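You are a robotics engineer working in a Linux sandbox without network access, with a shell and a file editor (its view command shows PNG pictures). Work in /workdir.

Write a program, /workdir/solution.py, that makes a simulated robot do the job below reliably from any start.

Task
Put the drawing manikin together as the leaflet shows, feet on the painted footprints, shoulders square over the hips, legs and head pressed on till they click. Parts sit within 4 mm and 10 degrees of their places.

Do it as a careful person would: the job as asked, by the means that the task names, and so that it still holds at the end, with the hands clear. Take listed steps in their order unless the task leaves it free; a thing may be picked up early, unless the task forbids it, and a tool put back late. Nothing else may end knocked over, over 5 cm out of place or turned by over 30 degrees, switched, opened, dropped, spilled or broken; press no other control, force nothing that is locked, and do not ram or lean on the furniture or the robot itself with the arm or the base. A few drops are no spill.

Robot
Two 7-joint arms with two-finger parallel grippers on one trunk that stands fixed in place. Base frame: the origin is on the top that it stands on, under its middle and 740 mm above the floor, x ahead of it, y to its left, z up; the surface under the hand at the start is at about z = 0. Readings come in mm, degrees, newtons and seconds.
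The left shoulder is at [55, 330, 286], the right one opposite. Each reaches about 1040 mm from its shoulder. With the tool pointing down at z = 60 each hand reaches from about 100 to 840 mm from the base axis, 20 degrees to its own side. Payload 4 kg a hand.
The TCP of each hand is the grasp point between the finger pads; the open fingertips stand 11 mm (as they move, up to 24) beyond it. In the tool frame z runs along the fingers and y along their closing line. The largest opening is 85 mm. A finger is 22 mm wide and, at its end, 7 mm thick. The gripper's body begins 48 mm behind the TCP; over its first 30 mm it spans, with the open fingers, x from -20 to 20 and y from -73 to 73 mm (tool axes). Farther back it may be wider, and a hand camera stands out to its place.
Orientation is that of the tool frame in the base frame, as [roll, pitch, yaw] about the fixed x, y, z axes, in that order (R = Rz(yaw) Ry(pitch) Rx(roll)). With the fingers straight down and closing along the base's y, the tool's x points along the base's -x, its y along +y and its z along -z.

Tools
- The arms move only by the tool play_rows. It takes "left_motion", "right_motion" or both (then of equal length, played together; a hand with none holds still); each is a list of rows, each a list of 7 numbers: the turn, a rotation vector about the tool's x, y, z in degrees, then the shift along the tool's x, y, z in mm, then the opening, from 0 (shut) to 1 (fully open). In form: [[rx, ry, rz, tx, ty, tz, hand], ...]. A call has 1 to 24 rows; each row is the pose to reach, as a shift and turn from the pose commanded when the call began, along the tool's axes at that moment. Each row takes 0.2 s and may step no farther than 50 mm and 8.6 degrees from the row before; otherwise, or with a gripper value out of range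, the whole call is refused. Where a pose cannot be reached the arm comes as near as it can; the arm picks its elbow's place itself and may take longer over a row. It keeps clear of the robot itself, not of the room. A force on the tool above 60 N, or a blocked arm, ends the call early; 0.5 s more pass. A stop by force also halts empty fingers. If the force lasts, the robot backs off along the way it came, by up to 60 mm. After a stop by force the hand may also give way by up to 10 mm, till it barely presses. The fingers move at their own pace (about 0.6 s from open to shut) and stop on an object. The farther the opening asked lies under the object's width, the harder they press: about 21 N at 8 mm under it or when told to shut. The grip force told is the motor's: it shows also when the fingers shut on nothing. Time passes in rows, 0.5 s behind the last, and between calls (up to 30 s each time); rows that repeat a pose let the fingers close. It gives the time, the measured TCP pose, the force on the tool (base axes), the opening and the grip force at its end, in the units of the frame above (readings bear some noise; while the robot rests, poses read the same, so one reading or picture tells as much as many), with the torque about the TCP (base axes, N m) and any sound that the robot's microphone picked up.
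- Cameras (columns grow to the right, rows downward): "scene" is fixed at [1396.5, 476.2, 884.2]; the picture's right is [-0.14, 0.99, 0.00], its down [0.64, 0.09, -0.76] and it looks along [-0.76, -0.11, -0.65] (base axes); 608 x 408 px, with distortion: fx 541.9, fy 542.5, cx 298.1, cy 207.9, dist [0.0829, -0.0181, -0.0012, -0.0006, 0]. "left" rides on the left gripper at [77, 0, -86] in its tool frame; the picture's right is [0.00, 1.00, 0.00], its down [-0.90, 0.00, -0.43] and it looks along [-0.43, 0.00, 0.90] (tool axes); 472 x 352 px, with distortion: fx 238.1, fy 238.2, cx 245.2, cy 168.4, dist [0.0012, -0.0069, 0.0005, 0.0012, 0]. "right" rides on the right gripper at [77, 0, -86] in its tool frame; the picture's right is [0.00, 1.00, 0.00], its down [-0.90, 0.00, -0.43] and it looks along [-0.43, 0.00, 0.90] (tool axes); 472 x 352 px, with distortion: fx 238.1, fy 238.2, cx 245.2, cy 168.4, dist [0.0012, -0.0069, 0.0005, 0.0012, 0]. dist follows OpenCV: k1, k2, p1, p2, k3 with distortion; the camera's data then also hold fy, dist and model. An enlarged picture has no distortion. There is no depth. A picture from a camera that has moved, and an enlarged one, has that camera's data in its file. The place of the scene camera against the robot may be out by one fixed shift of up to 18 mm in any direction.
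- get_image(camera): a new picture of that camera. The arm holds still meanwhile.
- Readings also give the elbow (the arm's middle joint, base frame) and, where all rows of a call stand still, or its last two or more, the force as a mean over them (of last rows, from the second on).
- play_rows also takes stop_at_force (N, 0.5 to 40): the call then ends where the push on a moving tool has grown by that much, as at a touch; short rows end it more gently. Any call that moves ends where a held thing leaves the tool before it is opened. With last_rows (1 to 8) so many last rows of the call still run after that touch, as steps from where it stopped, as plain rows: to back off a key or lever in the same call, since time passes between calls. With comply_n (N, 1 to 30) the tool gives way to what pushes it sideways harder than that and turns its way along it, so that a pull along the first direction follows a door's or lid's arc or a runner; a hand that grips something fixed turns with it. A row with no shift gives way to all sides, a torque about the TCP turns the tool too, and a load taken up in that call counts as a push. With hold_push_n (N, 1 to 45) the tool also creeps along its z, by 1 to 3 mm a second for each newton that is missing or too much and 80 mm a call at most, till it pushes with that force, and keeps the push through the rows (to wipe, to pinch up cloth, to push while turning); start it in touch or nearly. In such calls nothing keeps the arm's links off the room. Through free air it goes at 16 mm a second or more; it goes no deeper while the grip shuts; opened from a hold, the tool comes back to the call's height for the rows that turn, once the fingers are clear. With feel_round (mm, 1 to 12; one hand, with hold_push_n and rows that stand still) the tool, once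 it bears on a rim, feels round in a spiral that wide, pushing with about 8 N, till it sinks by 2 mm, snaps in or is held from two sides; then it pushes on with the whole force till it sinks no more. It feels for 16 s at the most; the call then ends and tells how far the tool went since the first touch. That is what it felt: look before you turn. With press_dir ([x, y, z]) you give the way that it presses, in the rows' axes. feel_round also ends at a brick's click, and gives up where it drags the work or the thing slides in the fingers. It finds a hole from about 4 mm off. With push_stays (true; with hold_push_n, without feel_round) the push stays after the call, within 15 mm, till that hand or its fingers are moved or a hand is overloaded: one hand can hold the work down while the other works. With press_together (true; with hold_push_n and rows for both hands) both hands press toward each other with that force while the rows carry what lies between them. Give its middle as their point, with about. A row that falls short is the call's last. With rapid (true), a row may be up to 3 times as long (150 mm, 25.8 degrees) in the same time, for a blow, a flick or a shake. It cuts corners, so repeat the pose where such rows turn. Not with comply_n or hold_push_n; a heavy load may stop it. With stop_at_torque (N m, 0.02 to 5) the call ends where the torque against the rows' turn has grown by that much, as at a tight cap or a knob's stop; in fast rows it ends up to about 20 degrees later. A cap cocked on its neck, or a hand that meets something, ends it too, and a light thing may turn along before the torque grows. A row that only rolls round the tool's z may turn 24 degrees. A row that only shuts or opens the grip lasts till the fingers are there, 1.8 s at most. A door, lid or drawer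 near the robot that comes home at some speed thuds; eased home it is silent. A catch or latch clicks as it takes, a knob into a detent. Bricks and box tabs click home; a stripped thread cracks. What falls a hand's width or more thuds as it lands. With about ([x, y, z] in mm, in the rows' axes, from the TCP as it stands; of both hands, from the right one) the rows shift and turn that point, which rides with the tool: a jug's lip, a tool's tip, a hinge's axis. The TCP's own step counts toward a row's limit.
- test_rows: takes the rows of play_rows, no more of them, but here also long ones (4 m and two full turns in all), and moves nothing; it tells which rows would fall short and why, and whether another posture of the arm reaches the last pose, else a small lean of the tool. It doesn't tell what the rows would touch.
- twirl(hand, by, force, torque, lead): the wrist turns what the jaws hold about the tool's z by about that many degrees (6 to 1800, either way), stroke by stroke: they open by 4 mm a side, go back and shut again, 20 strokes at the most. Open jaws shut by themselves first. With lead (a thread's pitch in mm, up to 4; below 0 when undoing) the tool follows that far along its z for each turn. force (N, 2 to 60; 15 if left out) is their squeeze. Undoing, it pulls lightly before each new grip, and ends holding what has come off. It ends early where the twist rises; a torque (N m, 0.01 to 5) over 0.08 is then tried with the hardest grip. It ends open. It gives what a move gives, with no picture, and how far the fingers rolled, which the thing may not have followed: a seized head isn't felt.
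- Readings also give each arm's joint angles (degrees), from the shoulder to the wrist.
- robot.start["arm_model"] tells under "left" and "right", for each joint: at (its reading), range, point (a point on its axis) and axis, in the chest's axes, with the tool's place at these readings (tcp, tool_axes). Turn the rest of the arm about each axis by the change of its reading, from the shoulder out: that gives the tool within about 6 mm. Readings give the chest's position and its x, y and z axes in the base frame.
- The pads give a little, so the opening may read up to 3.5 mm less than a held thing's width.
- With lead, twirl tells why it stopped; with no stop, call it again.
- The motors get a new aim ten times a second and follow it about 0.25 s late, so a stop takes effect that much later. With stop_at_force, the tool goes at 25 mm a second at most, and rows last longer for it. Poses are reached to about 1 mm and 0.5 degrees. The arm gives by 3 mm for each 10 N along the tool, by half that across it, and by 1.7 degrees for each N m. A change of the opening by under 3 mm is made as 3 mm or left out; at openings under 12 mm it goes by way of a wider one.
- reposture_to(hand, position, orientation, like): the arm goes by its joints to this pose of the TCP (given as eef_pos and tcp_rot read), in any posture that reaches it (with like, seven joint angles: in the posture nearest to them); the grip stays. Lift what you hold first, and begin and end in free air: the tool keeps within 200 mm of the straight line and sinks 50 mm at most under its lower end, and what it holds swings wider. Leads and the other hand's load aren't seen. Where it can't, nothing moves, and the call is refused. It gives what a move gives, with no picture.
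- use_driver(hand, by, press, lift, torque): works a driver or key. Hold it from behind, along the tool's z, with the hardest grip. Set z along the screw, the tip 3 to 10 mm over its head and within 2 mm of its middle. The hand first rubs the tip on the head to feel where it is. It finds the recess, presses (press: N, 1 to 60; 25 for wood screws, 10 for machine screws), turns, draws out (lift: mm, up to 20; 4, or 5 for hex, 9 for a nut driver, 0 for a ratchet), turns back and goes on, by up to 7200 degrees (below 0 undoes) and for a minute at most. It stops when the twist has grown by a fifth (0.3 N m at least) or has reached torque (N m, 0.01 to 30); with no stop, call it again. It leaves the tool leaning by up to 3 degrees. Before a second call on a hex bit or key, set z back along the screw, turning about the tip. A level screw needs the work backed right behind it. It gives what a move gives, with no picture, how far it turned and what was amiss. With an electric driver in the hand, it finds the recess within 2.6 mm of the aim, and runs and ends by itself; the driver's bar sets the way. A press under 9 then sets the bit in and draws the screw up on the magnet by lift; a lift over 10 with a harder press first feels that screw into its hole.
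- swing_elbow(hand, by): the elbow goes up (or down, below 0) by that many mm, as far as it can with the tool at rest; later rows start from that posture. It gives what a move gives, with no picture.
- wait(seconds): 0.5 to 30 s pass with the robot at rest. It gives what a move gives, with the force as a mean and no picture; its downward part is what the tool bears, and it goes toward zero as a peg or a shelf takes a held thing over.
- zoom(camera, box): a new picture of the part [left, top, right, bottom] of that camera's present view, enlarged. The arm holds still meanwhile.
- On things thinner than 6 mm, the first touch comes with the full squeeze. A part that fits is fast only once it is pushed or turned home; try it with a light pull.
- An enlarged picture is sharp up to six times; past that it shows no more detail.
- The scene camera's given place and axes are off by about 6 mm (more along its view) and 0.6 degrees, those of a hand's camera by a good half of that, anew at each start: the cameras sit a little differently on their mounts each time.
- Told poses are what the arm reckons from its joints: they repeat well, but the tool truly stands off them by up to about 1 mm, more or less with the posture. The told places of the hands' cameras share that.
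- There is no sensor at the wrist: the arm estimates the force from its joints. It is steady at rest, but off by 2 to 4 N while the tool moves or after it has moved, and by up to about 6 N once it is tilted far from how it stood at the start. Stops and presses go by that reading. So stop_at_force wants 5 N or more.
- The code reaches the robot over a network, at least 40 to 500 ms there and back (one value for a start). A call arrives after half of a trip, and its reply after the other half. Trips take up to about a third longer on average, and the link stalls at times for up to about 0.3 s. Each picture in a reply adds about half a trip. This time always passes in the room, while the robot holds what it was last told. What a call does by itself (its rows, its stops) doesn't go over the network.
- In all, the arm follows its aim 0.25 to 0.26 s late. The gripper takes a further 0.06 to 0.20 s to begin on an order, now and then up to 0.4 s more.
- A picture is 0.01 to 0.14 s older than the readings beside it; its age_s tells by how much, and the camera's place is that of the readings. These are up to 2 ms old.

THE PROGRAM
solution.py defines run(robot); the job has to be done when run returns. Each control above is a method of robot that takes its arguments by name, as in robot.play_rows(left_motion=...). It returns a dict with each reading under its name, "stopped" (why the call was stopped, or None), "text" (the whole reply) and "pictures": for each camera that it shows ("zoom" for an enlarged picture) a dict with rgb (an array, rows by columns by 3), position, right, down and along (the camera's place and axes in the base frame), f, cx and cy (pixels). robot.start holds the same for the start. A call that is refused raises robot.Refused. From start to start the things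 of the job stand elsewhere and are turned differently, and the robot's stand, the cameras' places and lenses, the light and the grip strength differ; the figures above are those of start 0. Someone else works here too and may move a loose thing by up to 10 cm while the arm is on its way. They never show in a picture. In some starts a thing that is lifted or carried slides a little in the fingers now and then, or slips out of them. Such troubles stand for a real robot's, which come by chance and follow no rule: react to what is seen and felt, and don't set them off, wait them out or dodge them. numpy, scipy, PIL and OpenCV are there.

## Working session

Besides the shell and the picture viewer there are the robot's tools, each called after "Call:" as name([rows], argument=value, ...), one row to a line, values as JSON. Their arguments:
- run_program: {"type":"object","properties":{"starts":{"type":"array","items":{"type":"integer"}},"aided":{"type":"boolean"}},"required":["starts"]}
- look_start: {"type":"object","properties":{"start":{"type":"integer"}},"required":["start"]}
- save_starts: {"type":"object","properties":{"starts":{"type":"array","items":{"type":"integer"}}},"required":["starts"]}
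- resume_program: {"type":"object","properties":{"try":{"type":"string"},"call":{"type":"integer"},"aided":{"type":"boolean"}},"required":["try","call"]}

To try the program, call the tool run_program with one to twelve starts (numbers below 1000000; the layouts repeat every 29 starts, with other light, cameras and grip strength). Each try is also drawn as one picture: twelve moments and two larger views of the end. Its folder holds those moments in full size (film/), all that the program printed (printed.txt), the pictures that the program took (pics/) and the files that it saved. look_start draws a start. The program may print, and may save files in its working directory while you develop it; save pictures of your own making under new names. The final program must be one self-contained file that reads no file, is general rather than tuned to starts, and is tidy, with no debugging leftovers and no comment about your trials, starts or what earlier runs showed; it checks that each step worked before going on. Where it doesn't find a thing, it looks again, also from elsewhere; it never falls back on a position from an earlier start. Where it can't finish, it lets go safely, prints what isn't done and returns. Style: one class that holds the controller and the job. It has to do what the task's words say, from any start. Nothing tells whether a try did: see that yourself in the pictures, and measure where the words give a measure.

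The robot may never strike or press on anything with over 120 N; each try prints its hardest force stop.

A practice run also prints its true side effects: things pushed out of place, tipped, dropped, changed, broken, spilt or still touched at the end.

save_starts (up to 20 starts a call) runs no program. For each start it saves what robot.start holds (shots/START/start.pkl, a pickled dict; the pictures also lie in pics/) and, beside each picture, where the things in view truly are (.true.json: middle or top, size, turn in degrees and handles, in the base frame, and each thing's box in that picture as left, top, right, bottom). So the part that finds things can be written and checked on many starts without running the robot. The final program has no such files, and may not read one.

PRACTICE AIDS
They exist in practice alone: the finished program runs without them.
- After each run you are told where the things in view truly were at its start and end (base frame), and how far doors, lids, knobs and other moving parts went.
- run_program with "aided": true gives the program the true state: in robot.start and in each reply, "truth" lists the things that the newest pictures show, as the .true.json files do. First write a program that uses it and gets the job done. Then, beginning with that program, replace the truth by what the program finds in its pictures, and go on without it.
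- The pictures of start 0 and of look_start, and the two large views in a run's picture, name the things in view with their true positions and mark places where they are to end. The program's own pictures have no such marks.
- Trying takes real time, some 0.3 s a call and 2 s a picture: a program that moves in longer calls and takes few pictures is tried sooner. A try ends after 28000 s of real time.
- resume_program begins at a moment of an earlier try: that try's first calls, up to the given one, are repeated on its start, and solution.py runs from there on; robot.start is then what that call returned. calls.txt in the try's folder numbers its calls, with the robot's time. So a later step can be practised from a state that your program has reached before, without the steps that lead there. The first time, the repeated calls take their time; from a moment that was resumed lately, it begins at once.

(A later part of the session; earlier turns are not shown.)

```bash
cd /workdir; grep -E 'END|STUCK|Trying|^--' /tmp/blind_?.txt | cut -c1-200; ps aux | grep blind | head; wc -l src/*.py; cat dev/driver.py
```

```text
agent    14530  0.0  0.0   4320  2668 ?        S    13:32   0:00 grep blind
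   354 src/10_head.py
   168 src/15_shapes.py
    85 src/17_parts.py
   202 src/20_vision.py
   170 src/25_detect.py
   441 src/30_motion.py
   300 src/40_look.py
   427 src/50_job.py
   240 src/60_main.py
  2387 total
import sys; sys.path.insert(0,'/workdir/dev')
import exp
from exp import *
NF=15
def run(robot):
    out=sys.stdout;f=open('detail.txt','w',buffering=1)
    class Tee:
        def write(s,t):
            f.write(t)
            if t.startswith(('Trying','Giving','The ','Not ')): out.write(t[:110]+'\n')
        def flush(s): pass
    sys.stdout=Tee()
    class Short(Logged):
        def step(s):
            if len(s.failed_aims)>=NF: s.wedged=True;raise RuntimeError('enough')
            super().step()
    b=Short(robot)
    try: b.build()
    except Exception: traceback.print_exc(file=f);raise
    finally:
        b.save();sys.stdout=out;print('clock',b.readings['clock'])
```

```bash
cd /workdir; cat dev/build.py; python3 dev/build.py; wc -l solution.py; python3 -c "import ast;ast.parse(open('solution.py').read())"; cat src/10_head.py
```

```text
import glob,sys
open(sys.argv[1] if len(sys.argv)>1 else '/workdir/solution.py','w').write(''.join(open(f).read() for f in sorted(glob.glob('/workdir/src/*.py'))))
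2387 solution.py
"""Puts the drawing manikin together. Lengths are in mm, angles in degrees unless noted."""
from functools import cache
from types import SimpleNamespace

import cv2
import numpy as np
from scipy.optimize import linprog
from scipy.sparse import csr_matrix
from scipy.sparse.csgraph import dijkstra
from scipy.spatial import ConvexHull, KDTree
from scipy.spatial.distance import cdist
from scipy.spatial.transform import Rotation

HANDS = ("left", "right")
UP = np.array([0.0, 0.0, 1.0])
MAX_OPENING = 85.0
PICK_PLAY, PUT_PLAY = 14.0, 6.0  # how much wider than a part the fingers open to take it and to leave it
LINK_MARGIN = 8.0  # more room for the arm's links, whose places are known less well than the hand's
SURE = 1.45  # the merit from which a part counts as recognised
SWING = 10.0  # more room for the hand while the arm changes its posture
TIGHT = 300  # the drawback of a change of posture that begins or ends close to things
JOINT_COSTS = np.array([0.3, 0.3, 0.2, 0.1, 0.15, 0.1, 0.1])
JOINT_SWEEPS = np.array([1, 2, 0.7, 1, 0.4, 0.5, 0.25])  # how much room each joint's turn takes


def changed(thing, **fields):
    """A copy of a record with some fields set anew."""
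    return SimpleNamespace(**{**vars(thing), **fields})


# ---------------------------------------------------------------- poses

def unit(v):
    v = np.asarray(v, float)
    return v / np.maximum(np.linalg.norm(v, axis=-1, keepdims=True), 1e-9)


def pose(position=(0, 0, 0), axes=None):
    """A 4x4 pose."""
    result = np.eye(4)
    result[:3, 3] = position
    if axes is not None:
        result[:3, :3] = axes
    return result


def turn(axis, degrees):
    """A 4x4 turn about 'x', 'y' or 'z'."""
    i, j = {"x": (1, 2), "y": (2, 0), "z": (0, 1)}[axis]
    c, s = np.cos(np.radians(degrees)), np.sin(np.radians(degrees))
    result = np.eye(4)
    result[i, i], result[i, j], result[j, i], result[j, j] = c, -s, s, c
    return result


def shift(x=0.0, y=0.0, z=0.0):
    return pose((x, y, z))


def motions(numbers):
    """Poses (n, 4, 4) from shifts and rotation vectors (n, 6)."""
    result = np.tile(np.eye(4), (len(numbers), 1, 1))
    result[:, :3, 3], result[:, :3, :3] = numbers[:, :3], Rotation.from_rotvec(numbers[:, 3:], degrees=True).as_matrix()
    return result


def inverse(a):
    return pose(-a[:3, :3].T @ a[:3, 3], a[:3, :3].T)


def squared(a):
    """A pose rid of rounding errors."""
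    return pose(a[:3, 3], Rotation.from_matrix(a[:3, :3]).as_matrix())


def apply(a, points):
    return np.asarray(points, float) @ a[:3, :3].T + a[:3, 3]


def heading(a):
    return float(np.degrees(np.arctan2(a[1, 0], a[0, 0])))


def angles(a):
    """Roll, pitch and yaw of a pose."""
    yaw = heading(a)
    rest = turn("z", -yaw) @ a
    return [*np.degrees(np.arctan2((-rest[1, 2], -rest[2, 0]), (rest[1, 1], rest[0, 0]))).tolist(), yaw]


def level(a):
    """A pose set flat on the table."""
    return shift(*a[:2, 3]) @ turn("z", heading(a))


def angle_between(u, v):
    return float(np.degrees(np.arccos(np.clip(unit(u) @ unit(v), -1, 1))))


def wrap(degrees, period=360.0):
    return (degrees + period / 2) % period - period / 2


def turning(a, b):
    """The angles between poses."""
    cosine = (np.sum(a[..., :3, :3] * b[..., :3, :3], (-2, -1)) - 1) / 2
    return np.degrees(np.arccos(np.clip(cosine, -1, 1)))


def apart(a, b):
    """Distance and angle between two poses."""
    return np.linalg.norm(a[:3, 3] - b[:3, 3]), turning(a, b)


def between(a, b, long_way=False, step=45.0, step_angle=8.0):
    """Poses from a (left out) to b; long_way rolls the tool the other way round."""
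    x, y, z, w = Rotation.from_matrix(a[:3, :3].T @ b[:3, :3]).as_quat()
    roll = wrap(2 * np.degrees(np.arctan2(z, w)))
    lean = Rotation.from_matrix(b[:3, :3] @ turn("z", -roll)[:3, :3] @ a[:3, :3].T).as_rotvec()
    if long_way:
        roll -= np.copysign(360, roll)
    way = b[:3, 3] - a[:3, 3]
    turning = np.hypot(roll, np.degrees(np.linalg.norm(lean)))
    count = int(max(np.linalg.norm(way) / step, turning / step_angle)) + 1
    return [pose(a[:3, 3] + way * s, Rotation.from_rotvec(lean * s).as_matrix() @ a[:3, :3]) @ turn("z", roll * s)
            for s in np.arange(1, count + 1) / count]


def block(place, half, corner=0.0):
    """An obstacle: a box about a pose, with its four edges along z rounded."""
    return SimpleNamespace(place=place, half=np.array(half, float) - (corner, corner, 0), corner=corner)


def rod(a, b, radius):
    a, b = np.asarray(a, float), np.asarray(b, float)
    axes = Rotation.align_vectors([b - a], [UP])[0].as_matrix()
    return block(pose((a + b) / 2, axes), (radius, radius, np.linalg.norm(b - a) / 2), radius)


def gaps(points, radii, blocks, far=60.0):
    """For each set of spheres (n, k, 3), its gap to each obstacle (n, blocks), capped at far."""
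    result = np.full((len(points), len(blocks)), far)
    if not len(points):
        return result
    of_spheres, of_sets = points.mean(0), points.mean(1)
    middles = np.vstack([of_spheres, of_sets])
    spread = np.r_[np.linalg.norm(points - of_spheres, axis=2).max(0) + radii,
                   (np.linalg.norm(points - of_sets[:, None], axis=2) + radii).max(1)]
    for i, b in enumerate(blocks):
        near = box_distance(middles, b) - spread < far
        spheres, sets = near[:len(radii)], near[len(radii):]
        if spheres.any() and sets.any():
            result[sets, i] = np.minimum((box_distance(points[sets][:, spheres], b) - radii[spheres]).min(1), far)
    return result


def box_distance(points, b):
    out = np.abs((points - b.place[:3, 3]) @ b.place[:3, :3]) - b.half
    return corner_distance(corner_distance(out[..., 0], out[..., 1]) - b.corner, out[..., 2])


def corner_distance(a, b):
    return np.hypot(np.maximum(a, 0), np.maximum(b, 0)) + np.minimum(np.maximum(a, b), 0)


def segment_distance(points, start, ends):
    """Distances of sets of points (n, k, 3) from the lines that run from one start to each of some ends (n, 3)."""
    points, lines = points - start, (ends - start)[:, None]
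    share = np.clip((points * lines).sum(2) / (lines * lines).sum(2), 0, 1)
    return np.linalg.norm(points - share[..., None] * lines, axis=2)


def carry(poses, points):
    """Points (k, 3) as each of some poses (n, 4, 4) places them: (n, k, 3)."""
    return points @ poses[:, :3, :3].transpose(0, 2, 1) + poses[:, None, :3, 3]


# ---------------------------------------------------------------- the robot's build

CAMERA_MOUNT = shift(77, 0, -86) @ turn("y", -25.5) @ turn("z", 90)
UPPER_ARM, FOREARM, WRIST_TO_TCP = 420.8, 314.4, 309.5


def fingertip(opening):
    """How far the fingertips stand beyond the TCP."""
    return np.sqrt(57.15 ** 2 - (opening / 2 - 5.6) ** 2) - 32.75


def hand_spheres(opening):
    """Spheres (x, y, z, radius) in the tool frame that cover the gripper, its camera and the wrist."""
    tip, side = fingertip(opening), opening / 2
    spheres = [(0, 0, -z, 43) for z in (90, 120, 150, 185, 220, 255)]
    spheres += [(55, 0, -112, 14), (84, 0, -97, 24), (-43, 0, -90, 23), (-43, 0, -110, 23)]
    for s in (-1, 1):
        spheres += [(x, s * (side + 3.6), tip - z, 3.6) for x in (-7.4, 7.4) for z in (5, 11, 18, 26, 34)]
        spheres += [(x, s * (side + 3.6), tip - 3.6, 3.6) for x in (-6, 0, 6)]
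        spheres += [(0, s * (side + 7.5), tip - z, 7.5) for z in (13, 22, 31)]
        spheres += [(x, s * (side + 15), tip - 47, 12) for x in (-8, 8)]
        spheres += [(0, s * (side + 65) / 2, (tip - 112) / 2, 19), (0, s * 54, -70, 21), (0, s * 18, -67, 22),
                    (62, s * 26, -156, 28)]
    return np.array(spheres, float)


def jaws(width, play):
    """Spheres that cover the hand both on a part and opened round it."""
    return np.vstack([hand_spheres(width), hand_spheres(width + play)])


def hand_gap(tools, spheres, blocks):
    """For each tool pose, the least gap between the hand and some obstacles."""
    return gaps(carry(tools, spheres[:, :3]), spheres[:, 3], blocks, 5.0).min(1)


def euler_zyz(axes, flipped):
    """Angles of the turns about z, y and z that give each of these matrices."""
    first = np.arctan2(axes[:, 1, 2], axes[:, 0, 2]) + flipped * np.pi
    second = np.arccos(np.clip(axes[:, 2, 2], -1, 1)) * (1 - 2 * flipped)
    third = np.arctan2(axes[:, 2, 1], -axes[:, 2, 0]) + flipped * np.pi
    return wrap(np.degrees(np.stack([first, second, third], 1)))


def read_arm(model, chest, joints):
    """The arm's joint axes and tool pose with all joints at zero, in the base frame.

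    The second joint is kept to the side that it is on: the shelf leaves the upper arm no room to pass the upright."""
    moved, points, axes = chest, [], []
    for point, axis, reading in zip(model["point"], unit(model["axis"]), model["at"]):
        points.append(apply(moved, point))
        axes.append(moved[:3, :3] @ axis)
        back = Rotation.from_rotvec(-axis * np.radians(reading)).as_matrix()
        moved = moved @ pose(point - back @ point, back)
    axes = np.array(axes)
    cross = np.array([np.cross(np.eye(3), axis) for axis in axes])
    tool = moved @ pose(model["tcp"], Rotation.from_matrix(np.array(model["tool_axes"]).T).as_matrix())
    limits = np.array(model["range"], float)
    limits[1, int(joints[1] < 0)] = 0
    return SimpleNamespace(points=np.array(points), axes=axes, cross=cross, tool=tool,
                           signs=np.sign(axes.sum(1)), limits=limits,
                           shoulder=np.array([*points[0][:2], points[1][2]]))


def forward(arm, joints):
    """Joint points (n, 7, 3), joint axes (n, 7, 3) and tool poses (n, 4, 4) for joint angles (n, 7)."""
    count, radians = len(joints), np.radians(joints)
    turned, moved = np.tile(np.eye(3), (count, 1, 1)), np.zeros((count, 3))
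    points, axes = np.empty((count, 7, 3)), np.empty((count, 7, 3))
    for i in range(7):
        points[:, i], axes[:, i] = turned @ arm.points[i] + moved, turned @ arm.axes[i]
        a = radians[:, i, None, None]
        turned = turned @ (np.eye(3) + np.sin(a) * arm.cross[i] + (1 - np.cos(a)) * (arm.cross[i] @ arm.cross[i]))
        moved = points[:, i] - turned @ arm.points[i]
    tools = np.tile(np.eye(4), (count, 1, 1))
    tools[:, :3, :3], tools[:, :3, 3] = turned @ arm.tool[:3, :3], turned @ arm.tool[:3, 3] + moved
    return points, axes, tools


def approach(arm, joints, goal, rounds=3):
    """Least joint motion toward a tool pose, as the arm itself does it; also tells the miss."""
    for i in range(rounds + 1):
        points, axes, tools = forward(arm, joints)
        spin = Rotation.from_matrix(goal[..., :3, :3] @ tools[:, :3, :3].transpose(0, 2, 1)).as_rotvec()
        miss = np.hstack([goal[..., :3, 3] - tools[:, :3, 3], 300 * spin])
        if i == rounds:
            return joints, np.linalg.norm(miss, axis=1)
        jacobian = np.concatenate([np.cross(axes, tools[:, None, :3, 3] - points), 300 * axes], 2)
        square = jacobian.transpose(0, 2, 1) @ jacobian + 25 * np.eye(6)
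        joints = joints + np.degrees(jacobian @ np.linalg.solve(square, miss[..., None]))[..., 0]


def within_reach(arm, tools):
    """Whether the wrist can get to where these tool poses need it."""
    reach = np.linalg.norm(tools[..., :3, 3] - WRIST_TO_TCP * tools[..., :3, 2] - arm.shoulder, axis=-1)
    return (reach > 250) & (reach < UPPER_ARM + FOREARM - 12)


def postures(arm, goal):
    """Joint angles that reach a tool pose, for a range of elbow places."""
    if not within_reach(arm, goal):
        return np.empty((0, 7))
    way = goal[:3, 3] - WRIST_TO_TCP * goal[:3, 2] - arm.shoulder
    reach = np.linalg.norm(way)
    along = way / reach
    above = unit(UP - along * along[2])
    swivel = np.radians(np.arange(-75, 76, 12.5))[:, None]
    foot = (UPPER_ARM ** 2 - FOREARM ** 2 + reach ** 2) / (2 * reach)
    outward = np.cos(swivel) * above + np.sin(swivel) * np.cross(along, above)
    elbow = foot * along + np.sqrt(UPPER_ARM ** 2 - foot ** 2) * outward
    upper, lower = unit(elbow), unit(way - elbow)
    hinge = unit(np.cross(upper, lower))
    upper_axes, lower_axes = (np.stack([np.cross(hinge, z), hinge, z], 2) for z in (upper, lower))
    bend = np.degrees(np.arccos((upper * lower).sum(1)))[:, None]
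    wrist = lower_axes.transpose(0, 2, 1) @ goal[:3, :3] @ arm.tool[:3, :3].T
    joints = np.vstack([np.hstack([euler_zyz(upper_axes, i), bend, euler_zyz(wrist, j)])
                        for i in (0, 1) for j in (0, 1)]) * arm.signs
    joints = joints[limit_room(arm, joints) > 0]
    if len(joints):
        joints, miss = approach(arm, joints, goal)
        joints = joints[miss < 1.5]
    return joints


def hanging_postures(arm, random):
    """A spread of postures with the tool pointing about down.

    The first ones fold the arm in an upright plane, so that the elbow fits between the wall and the shelf."""
    side = (1, np.sign(arm.limits[1].sum()), 1, 1, 1, 1, 1)
    folded = np.array([(0, lift, 0, bend, 0, 0, 0) for lift, bend in ((25.5, 123), (23.5, 128), (29, 124))]) * side
    others = random.uniform((-170, 10, -170, 40, 0, 0, -160), (170, 65, 170, 140, 0, 0, 160), (60000, 7)) * side
    for joints in (folded, others):
        _, axes, tools = forward(arm, joints)
        hinge, along = axes[:, 3] * arm.signs[3], tools[:, :3, 2]
        joints[:, 4] = np.degrees(np.arctan2(-hinge[:, 2], -np.cross(hinge, along)[:, 2])) * arm.signs[4]
        joints[:, 5] = np.degrees(np.arccos(-along[:, 2])) * arm.signs[5]
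    others[::4, 4:6] = wrap(others[::4, 4:6] * (1, -1) + (180, 0))
    others[::3, 4:6] *= random.uniform(0, 1.2, others[::3, 4:6].shape)
    folded = [(*joints[:4], twist, joints[5] * share, 0) for joints in folded
              for twist, share in ((0, 1), (0, 0.75), (165, -0.9), (-165, -0.9))]
    joints = np.vstack([swung(np.array(folded)), others])
    return joints[limit_room(arm, joints) > 5]


def swung(joints):
    """Some postures, each with the first joint at many angles."""
    return np.array([(first, *rest) for first in range(-165, 166, 15) for rest in joints[:, 1:]])


def limit_room(arm, joints):
    """How far the nearest joint is from its end."""
    return np.minimum(joints - arm.limits[:, 0], arm.limits[:, 1] - joints).min(-1)


def rough_gap(arm, joints, blocks):
    """For each posture, the least gap between some obstacles and the elbow, the wrist or the hand's middle."""
    points, _, tools = forward(arm, joints)
    middles = np.stack([points[:, 3], points[:, 5], tools[:, :3] @ (20, 0, -110, 1), tools[:, :3, 3]], 1)
    return gaps(middles, np.array([64, 60, 65, 35]), blocks, 10.0).min(1)


def link_spheres(points, axes):
    """Centres and radii of spheres along upper arm and forearm, each of which curves out to its side of the elbow's drum."""
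    shoulder, elbow, wrist, hinge = points[:, 1], points[:, 3], points[:, 5], axes[:, 3]
    centres = [shoulder + (elbow - shoulder) * s + side * axes[:, 1]
               for s, wide in ((0.12, 24), (0.23, 20), (0.34, 15)) for side in (-wide, wide)]
    centres += [shoulder + (elbow - shoulder) * s for s in (0.45, 0.55, 0.66, 0.77, 0.88, 1.0)]
    centres += [elbow + (wrist - elbow) * s for s in (0.17, 0.34, 0.5, 0.67, 0.84, 1.0)]
    radii = [49] * 6 + [56, 53, 55, 57, 58, 49, 56, 53, 48, 46, 48, 50]
    along = axes[:, 2]
    across = np.cross(hinge, along)
    centres += [elbow + s * hinge + 32 * (np.cos(a) * along + np.sin(a) * across)
                for s in (-51, 51) for a in np.arange(8) * np.pi / 4]
    outward = hinge * np.sign(((points[:, 2] - elbow) * hinge).sum(1, keepdims=True))
    centres += [elbow + unit(end - elbow) * back + side * out * outward
                for end, side in ((shoulder, 1), (wrist, -1)) for back, out in ((0, 24), (50, 23), (95, 14))]
    return np.stack(centres, 1), np.array(radii + [16] * 16 + [49] * 6)
```

```bash
cd /workdir; cat src/50_job.py
```

```text
    # ------------------------------------------------------------ where a part may go

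    def support(self, kind):
        """The parts of the figure that show where the seats of a kind are."""
        return [t for t in self.figure if t.kind in PARTS[kind].rests_on]

    def seat_pose(self, kind, seat):
        carrier = self.support(kind)[0]
        return carrier.place @ inverse(carrier.seat) @ seat

    def free_seats(self, kind):
        return [seat for seat in PARTS[kind].seats if not any(t.seat is seat for t in self.figure)]

    def seat_goals(self, kind):
        """The poses in which the next part of a kind may be left on the figure."""
        goals = []
        for seat in self.free_seats(kind):
            place = self.seat_pose(kind, seat)
            aside = 12 * unit((place @ inverse(seat))[:2, :2] @ seat[:2, 3])
            goals += [SimpleNamespace(place=place @ shift(z=drop) @ same, seat=seat, entry=PARTS[kind].entry - drop,
                                      aside=aside, drawback=8 * drop)
                      for drop in PARTS[kind].drops for same in symmetries(kind)]
        return goals

    def resting_goals(self, thing):
        """Poses in which a part may be set down on the board, upright if it can stand, to be taken anew."""
        body, (hand, best_distance) = SHAPES[thing.kind], (self.far, 600) if thing.kind == "arm" else (self.near, 460)
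        grid = apply(self.board, [(x, y, 10) for x in range(-300, 301, 20) for y in range(-100, 101, 20)])
        blocks = [b for t in self.loose + self.figure if t is not thing for b in body_blocks(SHAPES[t.kind], t.place)]
        room = gaps(grid[:, None] + 10 * UP, np.zeros(1), blocks + self.robot_blocks(self.hand), 110).min(1)
        merit = room - 0.15 * np.abs(np.linalg.norm((grid - self.arms[hand].shoulder)[:, :2], axis=1) - best_distance)
        axes = pose(axes=thing.rest[:3, :3])
        rests = [(axes, 150)] + [(np.eye(4), 0)] * (thing.kind != "arm")
        goals = []
        for _ in range(4):
            i = merit.argmax()
            for rest, drawback in rests:
                points, centre = apply(rest, body.points), apply(rest, body.centre)
                if np.linalg.norm((points - centre)[:, :2], axis=1).max() + 8 < room[i]:
                    goals += [SimpleNamespace(
                        place=pose(grid[i]) @ turn("z", yaw) @ shift(*-centre[:2], -points[:, 2].min()) @ rest, seat=None,
                        entry=2, aside=(0, 0), drawback=drawback + (110 - merit[i]) / 2) for yaw in range(0, 360, 30)]
            merit[np.linalg.norm(grid - grid[i], axis=1) < 110] = -1e3
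        return goals

    def offering_goals(self):
        """Poses between the two hands in which an arm may be held upright for the near one to take it."""
        side = np.sign(self.arms[self.near].shoulder[1])
        return [SimpleNamespace(place=shift(x, side * y, 260) @ turn("z", yaw), entry=0, aside=(0, 0), drawback=0)
                for x, y in ((420, 100), (520, 100), (440, 0)) for yaw in range(0, 360, 30)]

    def is_offering(self, thing):
        """Whether a part is one that the working hand has to pass on to the other."""
        return thing.kind == "arm" and self.hand == self.far

    # ------------------------------------------------------------ choosing a grip

    @staticmethod
    def pick_stops(thing, grip):
        """The tool's poses before, at and after taking a part."""
        tool = thing.place @ grip.tool
        return [tool @ shift(z=-grip.run_up), tool, shift(z=35) @ tool]

    @staticmethod
    def put_stops(goal, hold):
        """The tool's poses before, just above, at and after setting a part down."""
        tool = goal.place @ inverse(hold)
        above = shift(z=goal.entry + 4) @ tool
        return [shift(*goal.aside, 22) @ above, above, tool, tool @ shift(z=-55)]

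    def usable_grips(self, thing, blocks):
        """The grips of a part for which the hand has room; where that is scarce, with less play and a shorter run-up."""
        grips, own, usable = grips_of(thing), body_blocks(SHAPES[thing.kind], thing.place), []
        if self.is_offering(thing):
            grips = [grip for grip in grips if grip.site[2, 3] < -50 and grip.tool[2, 0] < -0.9]
        picks = np.array([thing.place @ grip.tool for grip in grips]).reshape(-1, 4, 4)
        left, widths = within_reach(self.arms[self.hand], picks), np.array([grip.width for grip in grips])
        for play, margin, run_up, drawback in ((PICK_PLAY, 1.2, 70, 0), (PICK_PLAY / 2, 0.4, 70, 90), (PICK_PLAY / 2, 0.4, 35, 180)):
            for width in set(widths[left]):
                some = np.flatnonzero(left & (widths == width))
                some = some[(hand_gap(picks[some], jaws(width, play), blocks) > margin)
                            & (hand_gap(picks[some], hand_spheres(width + play), own) > 1)]
                some = some[hand_gap(picks[some] @ shift(z=-run_up), jaws(width, play), blocks) > margin]
                usable += [changed(grips[i], play=play, run_up=run_up, drawback=grips[i].drawback + drawback) for i in some]
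                left[some] = False
        return usable

    def misgivings(self, tools):
        """A cost for tool poses that are like those of failed attempts."""
        return sum(60 * ((np.linalg.norm(tools[..., :3, 3] - aim[:3, 3], axis=-1) < 25) & (turning(tools, aim) < 25))
                   for aim in self.failed_aims)

    def pairings(self, thing, goals, blocks):
        """Grips and goals at which the hand has room, with their costs, cheapest first."""
        grips = self.usable_grips(thing, blocks)
        if not grips or not goals:
            return
        tools, widths = np.array([grip.tool for grip in grips]), np.array([grip.width for grip in grips])
        picks, puts = thing.place @ tools, np.array([goal.place for goal in goals])[None] @ tools[:, None]
        costs = np.array([grip.drawback for grip in grips]) + tilt(picks) + turning(self.tool(self.hand), picks) / 10
        costs = costs[:, None] + 1.3 * tilt(puts) + turning(picks[:, None], puts) / 10 + [goal.drawback for goal in goals]
        costs += self.misgivings(picks[:, None]) + self.misgivings(puts)
        order = np.argsort(costs, None)
        order = order[((tilt(puts) < 93) & within_reach(self.arms[self.hand], puts)).ravel()[order]]
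        for first in range(0, min(len(order), 60000), 1500):
            i, j = np.unravel_index(order[first:first + 1500], costs.shape)
            free = np.zeros(len(i), bool)
            for width in set(widths[i]):
                some = widths[i] == width
                free[some] = hand_gap(puts[i[some], j[some]], jaws(width, PUT_PLAY), blocks) > 0.8
            yield from ((costs[a, b], grips[a], goals[b]) for a, b in zip(i[free], j[free]))

    def entries(self, stops, blocks, spheres):
        """The postures at the first of some poses from which rows lead through the rest.

        Those are left out whose upper arm stands as in a posture to which no way was found."""
        hand = self.hand
        joints = postures(self.arms[hand], stops[0]) if hand_gap(np.array(stops), spheres, blocks).min() > 0.3 else []
        if len(joints) and self.cut_off:
            joints = joints[cdist(joints[:, :3:2], self.cut_off, "chebyshev").min(1) > 20]
        return joints[self.path_test(hand, stops, blocks, spheres)(joints)] if len(joints) else []

    def choose_grip(self, thing, goals):
        """The grip that serves best to take a part to one of some goals, or None."""
        blocks, now, known = self.obstacles(self.hand, but=thing), self.joints(self.hand)[None] * JOINT_COSTS, {}

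        def weighted_entries(stops, spheres):
            key = np.round(stops[1], 1).tobytes()
            if key not in known:
                known[key] = np.reshape(self.entries(stops, blocks, spheres), (-1, 7)) * JOINT_COSTS
            return known[key]

        best, tried = None, 0
        for cost, grip, goal in self.pairings(thing, goals, blocks):
            if len(known) > 900 or (best is not None and (cost >= best.cost or tried > 60)):
                break
            first = weighted_entries(self.pick_stops(thing, grip), jaws(grip.width, grip.play))
            then = len(first) and weighted_entries(self.put_stops(goal, inverse(grip.tool)), jaws(grip.width, PUT_PLAY))
            if len(first) and len(then):
                cost += (cdist(first, now, "chebyshev") + cdist(first, then, "chebyshev")).min()
                cost += 40 / min(len(first), len(then))
                tried += 1
                if best is None or cost < best.cost:
                    best = changed(grip, cost=cost)
        return best

    def choose_goal(self, goals):
        """The goal to which the held part can best be taken, or None."""
        hand, best, least = self.hand, None, np.inf
        blocks, spheres = self.obstacles(hand), jaws(self.width(hand), PUT_PLAY)
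        for goal in goals:
            stops = self.put_stops(goal, self.held.hold)
            cost = 1.3 * tilt(stops[0]) + goal.drawback + self.misgivings(stops[2])
            joints = self.entries(stops, blocks, spheres) if cost < least and tilt(stops[0]) < 105 else []
            if len(joints):
                cost += np.abs((joints - self.joints(hand)) * JOINT_COSTS).max(1).min() + 40 / len(joints)
                if cost < least:
                    best, least = goal, cost
        if best is None:
            self.cut_off = []
        return best

    def choose_part(self, things):
        """One of some like parts with a grip for it: for its seat if there is one, else for setting it down anew.

        A part that lies goes first, while the figure leaves more room for a slanted hand. The far hand seats none."""
        for thing in things:
            thing.rest = thing.place
        things = sorted(things, key=lambda thing: is_upright(thing.kind, thing.place))
        for to_seat in (True, False)[self.hand == self.far:]:
            for thing in things:
                if self.is_offering(thing):
                    goals = self.offering_goals()
                else:
                    goals = self.seat_goals(thing.kind) if to_seat else self.resting_goals(thing)
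                grip = self.choose_grip(thing, goals)
                if grip is not None:
                    return thing, grip
        self.cut_off = []
        raise RuntimeError(f"the hand has no room to take the {things[0].kind}")

    # ------------------------------------------------------------ taking a part

    def set_roll(self, views, thing):
        """Turns a limb about its length to where the views show its foot or hook, if that is elsewhere."""
        views, axis = self.amid(views, [thing]), shift(x=PARTS[thing.kind].sites[0][0])
        rolls = np.arange(-180, 180, 4)
        places = [thing.place @ axis @ turn("z", roll) @ inverse(axis) for roll in rolls]
        best = np.argmax([evidence(views, SHAPES[thing.kind], place) for place in places] + 15 * (np.abs(rolls) < 15))
        if abs(rolls[best]) > 15:
            thing.place = places[best]

    def confirm(self, views, thing):
        """Sets a resting thing's place right from views of it."""
        pivot = pose(apply(thing.place, SHAPES[thing.kind].centre))
        upright = abs(thing.place[2, 2]) > 0.99 and thing.kind != "arm"
        doubt = (2.3, 2.3, 0.8, 0.2, 0.2, 5) if upright else (3, 3, 1.2, 3, 3, 4)
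        moved, share = self.measure(views, [thing], pivot, doubt, 5)
        if share < (0.3 if is_hanging(thing) else 0.42):
            self.forget(thing)
            self.last_seen = [thing.place[:3, 3]]
            raise RuntimeError(f"the {thing.kind} is not where it was")
        thing.place = moved @ thing.place
        if thing.kind in LIMBS and not is_hanging(thing):
            self.set_roll(views, thing)

    def way_in(self, thing, grip):
        """The stops for taking a part, and the test that a posture at the first one has to pass."""
        stops = self.pick_stops(thing, grip)
        self.aim = stops[1]
        return stops, self.path_test(self.hand, stops, self.obstacles(self.hand, but=thing), jaws(grip.width, grip.play))

    def close_on(self, thing, grip, views):
        """Brings the fingers round a part, after one more look at it, and shuts them.

        Tells to which side, along their closing line, the part has drawn the tool."""
        hand, opening = self.hand, grip.width + grip.play
        stops, passable = self.way_in(thing, grip)
        if not self.visit(hand, stops[:1], lambda _: passable, opening):
            raise RuntimeError(f"the hand can't get at the {thing.kind}")
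        self.confirm(views + [self.look_at(hand, [thing], 10)], thing)
        if turning(thing.place @ grip.tool, stops[1]) > 15:
            raise RuntimeError(f"the {thing.kind} is turned otherwise than it seemed")
        stops = self.pick_stops(thing, grip)
        path = between(self.tool(hand), stops[0] @ shift(z=0.2 * grip.run_up), step=5)
        self.play(hand, path + between(path[-1], stops[1], step=5), stop_at_force=9)
        arrived = self.tool(hand)
        if apart(arrived, stops[1])[0] > 3:
            self.line(hand, stops[0], step=20)
            raise RuntimeError(f"the hand met something on its way to the {thing.kind}")
        self.set_grip(hand, 0)
        if not -5 < self.width(hand) - grip.width < 2.5:
            self.set_grip(hand, opening)
            self.line(hand, stops[0], step=20)
            raise RuntimeError(f"the fingers missed the {thing.kind}")
        return np.copysign(1, (inverse(arrived) @ self.tool(hand))[1, 3])

    def lift_off(self, thing, grip, side):
        """Lifts a gripped part gently. Tells where the tool was before.

        A hook binds in its slot if it is gripped off centre; then the fingers take it anew, a little to one side."""
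        hand, first = self.hand, self.tool(self.hand)
        for aside in (0, 2, -2, 3.5, -3.5):
            if aside:
                self.play(hand, [first @ shift(y=side * aside)] * 3, stop_at_force=9)
                self.set_grip(hand, 0)
            gripped = self.tool(hand)
            self.play(hand, [shift(z=z) @ gripped for z in (*range(1, 12), *range(12, 37, 3))], stop_at_force=7)
            if self.tool(hand)[2, 3] > gripped[2, 3] + 11 or self.width(hand) < 5:
                return gripped
            self.set_grip(hand, grip.width + grip.play)
        self.line(hand, first @ shift(z=-grip.run_up), step=20)
        raise RuntimeError(f"the {thing.kind} doesn't come free")

    def take(self, things):
        """Takes one of some like parts, from where it rests or from the far hand, and lifts it."""
        hand = self.hand
        thing, grip = self.choose_part(things)
        stops, passable = self.way_in(thing, grip)
        self.stand_off(hand, stops[0], joined([thing]).points, passable, grip.width + grip.play)
        self.scan(hand, thing)
        if not any(t is thing for t in self.loose):
            self.last_seen = [thing.place[:3, 3]]
            raise RuntimeError(f"the {thing.kind} is not where it was")
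        view = self.look_at(hand, [thing], 10)
        self.confirm([view], thing)
        thing, grip = self.choose_part([thing])
        side = self.close_on(thing, grip, [view])
        if hand == self.near and self.is_gripping(self.far):
            self.hand = self.far
            self.let_go()
            self.work_with(hand)
        hold = inverse(self.lift_off(thing, grip, side)) @ thing.place
        thing.hand, thing.site, thing.hold = hand, grip.site, shift(y=-(hold @ grip.site)[1, 3]) @ hold
        thing.place, thing.attempts = self.tool(hand) @ thing.hold, 0
        self.forget(thing)
        self.held = thing
        self.check_grip()

    def measure_hold(self, view):
        """Sets right how the held part sits in the fingers. Any part may slide there, and a limb may swing far."""
        thing, tool = self.held, self.tool(self.hand)
        views, body = self.amid([view], [thing]), joined([thing])
        pivot, swing = pose((thing.place @ thing.site)[:3, 3], tool[:3, :3]), 4 if PARTS[thing.kind].spins <= 2 else 0.7
        little, much = (3, 0.4, 1, 1, swing, 3), (5, 0.4, 4, 2, 3 * swing, 8)
        swung = [pivot @ turn("y", angle) @ inverse(pivot) for angle in range(-39, 40, 6) if thing.kind in LIMBS]
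        best, most = None, 0.3
        for doubt, reach, starts in ((little, 1.5, []), (little, 3, []), (much, 3, []), (much, 4, swung)):
            if most < (0.55 if starts else 0.72):
                moved, share = best_fit(views, body, pivot, doubt, reach, 0.8, starts)
                if share > most + 0.08:
                    best, most = moved, share
        if best is None:
            raise RuntimeError(f"can't tell how the {thing.kind} sits in the fingers")
        if thing.kind in LIMBS and most < 0.85:
            length = best @ pose(pivot[:3, 3], thing.place[:3, :3])
            rolled = [fit(views, body, pivot, much, 2.5, length @ turn("z", angle) @ inverse(length) @ best)
                      for angle in range(-24, 25, 6)]
            best = max([best] + rolled, key=lambda moved: evidence(views, body, moved) + 8 * (moved is best))
        thing.place = best @ thing.place
        thing.hold = inverse(tool) @ thing.place

    # ------------------------------------------------------------ putting a part down

    def seat_points(self, kind, seat):
        """The points of the figure that show best where a seat is."""
        points = joined(self.support(kind)).points
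        return points[points[:, 2] > self.seat_pose(kind, seat)[2, 3] - 40]

    def move_figure(self, first, moved):
        """Notes a motion of a part of the figure, and of all that has been put on since."""
        for thing in self.figure[[t is first for t in self.figure].index(True):]:
            thing.place = moved @ thing.place

    def measure_seat(self, views, kind, seat):
        """Sets the figure's place right from views of the parts that carry a seat. Tells by what motion.

        All views together give the height; the last one, from where the hand is now, has the last word."""
        support, before, seen = self.support(kind), self.seat_pose(kind, seat), False
        for some, doubt in [(views, (3, 3, 0.7, 0.3, 0.3, 3)), (views[-1:], (0.7, 0.7, 0.2, 0.1, 0.1, 1))][:len(views)]:
            moved, share = self.measure(some, support, self.seat_pose(kind, seat), doubt)
            if share > 0.45:
                self.move_figure(support[0], moved)
                seen = True
        self.surprises = 0 if seen else self.surprises + 1
        if not seen:
            raise RuntimeError(f"the seat of the {kind} is not where it was")
        return self.seat_pose(kind, seat) @ inverse(before)

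    def way_down(self, goal):
        """The stops for setting the held part down, and the test that a posture at the first one has to pass."""
        hand, stops = self.hand, self.put_stops(goal, self.held.hold)
        self.aim = stops[2]
        return stops, self.path_test(hand, stops, self.obstacles(hand), jaws(self.width(hand), PUT_PLAY))

    def bring_over(self, goal):
        """Carries the held part to just over its seat, measuring both from two sides."""
        hand, thing, views = self.hand, self.held, []
        stops, passable = self.way_down(goal)
        self.stand_off(hand, stops[0], self.seat_points(thing.kind, goal.seat), passable)
        for there in (False, True):
            stops, passable = self.way_down(goal)
            if there and not self.visit(hand, stops[:1], lambda _: passable):
                raise RuntimeError(f"the {thing.kind} can't be brought to its place")
            self.measure_hold(self.look_at(hand, [thing], 10))
            views.append(self.look(hand, self.seat_points(thing.kind, goal.seat), 10))
            goal.place = self.measure_seat(views, thing.kind, goal.seat) @ goal.place

    def press(self, force, path, **options):
        """Presses straight down while the tool follows a path."""
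        self.play(self.hand, path, hold_push_n=force, press_dir=(-self.tool(self.hand)[2, :3]).tolist(), **options)

    def work_down(self, base, height):
        """Feels round with a gripped part that has stuck, and rocks it about its base, till the tool is at a height."""
        hand, base = self.hand, apply(inverse(self.tool(self.hand)), base)
        if self.tool(hand)[2, 3] > height:
            self.press(11, [self.tool(hand)] * 2, feel_round=4)
        if self.tool(hand)[2, 3] > height:
            self.press(11, [self.tool(hand) @ pose(base) @ turn("y", angle) @ pose(-base)
                            for angle in 6 * np.sin(np.radians(np.arange(0, 361, 20)))])

    def insert(self, goal):
        """Lowers the held part onto its seat, feeling for the way in if it has to, and presses it on if it clicks."""
        hand, thing, clicks = self.hand, self.held, self.clicks
        stops, snug = self.put_stops(goal, thing.hold), PARTS[thing.kind].clicks
        self.play(hand, between(self.tool(hand), stops[1], step=5) + [stops[1]], stop_at_force=8)
        self.line(hand, shift(z=-1) @ stops[2], step=2, stop_at_force=7)
        self.work_down(thing.place[:3, 3], stops[2][2, 3] + (goal.entry - 2.5 if snug else 3))
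        if self.tool(hand)[2, 3] > stops[2][2, 3] + goal.entry - (2.5 if snug else 4.5):
            self.line(hand, stops[0], step=10)
            raise RuntimeError(f"the {thing.kind} doesn't go onto its seat")
        for force in (22, 26, 32):
            if snug and self.clicks == clicks and self.tool(hand)[2, 3] > stops[2][2, 3] - 4:
                self.press(force, [self.tool(hand)] * 5)
        thing.clicked, thing.pressed = self.clicks > clicks, False

    def let_go(self):
        """Opens the fingers a little and draws them back."""
        hand, self.held = self.hand, None
        self.set_grip(hand, self.width(hand) + PUT_PLAY + 1)
        self.line(hand, self.tool(hand) @ shift(z=-55), step=15)

    def seat(self, goal):
        """Puts the held part on the figure."""
        thing = self.held
        self.bring_over(goal)
        self.insert(goal)
        thing.seat, thing.place = goal.seat, self.seat_pose(thing.kind, goal.seat)
        self.figure.append(thing)
        self.unchecked = thing
        self.let_go()

    def carry_to(self, goals):
        """Carries the held part to just over one of some goals. Tells which, and the tool's pose for leaving it there."""
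        goal = self.choose_goal(goals)
        if goal is not None:
            stops, passable = self.way_down(goal)
            if self.visit(self.hand, stops[:1], lambda _: passable):
                return goal, stops[2]
        raise RuntimeError(f"there is no place to take the {self.held.kind} to")

    def set_down(self):
        """Sets the held part down on a free spot of the board."""
        thing = self.held
        goal, tool = self.carry_to(self.resting_goals(thing))
        self.line(self.hand, shift(z=-3) @ tool, step=3, stop_at_force=6)
        thing.place = goal.place
        self.loose.append(thing)
        self.let_go()

    def hand_over(self):
        """Has the far hand hold an arm upright by the forearm, and the near one take it by the shoulder.

        An arm that lies on its side can't be gripped so that the fingers fit beside the chest."""
        thing, rest = self.held, self.held.rest
        self.carry_to(self.offering_goals())
        self.measure_hold(self.look_at(self.far, [thing], 10))
        self.held, self.hand, self.cut_off = None, self.near, []
        self.loose.append(thing)
        try:
            self.take([thing])
        finally:
            if self.is_gripping(self.far):
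                self.work_with(self.far)
                self.forget(thing)
                self.held, thing.rest = thing, rest
```

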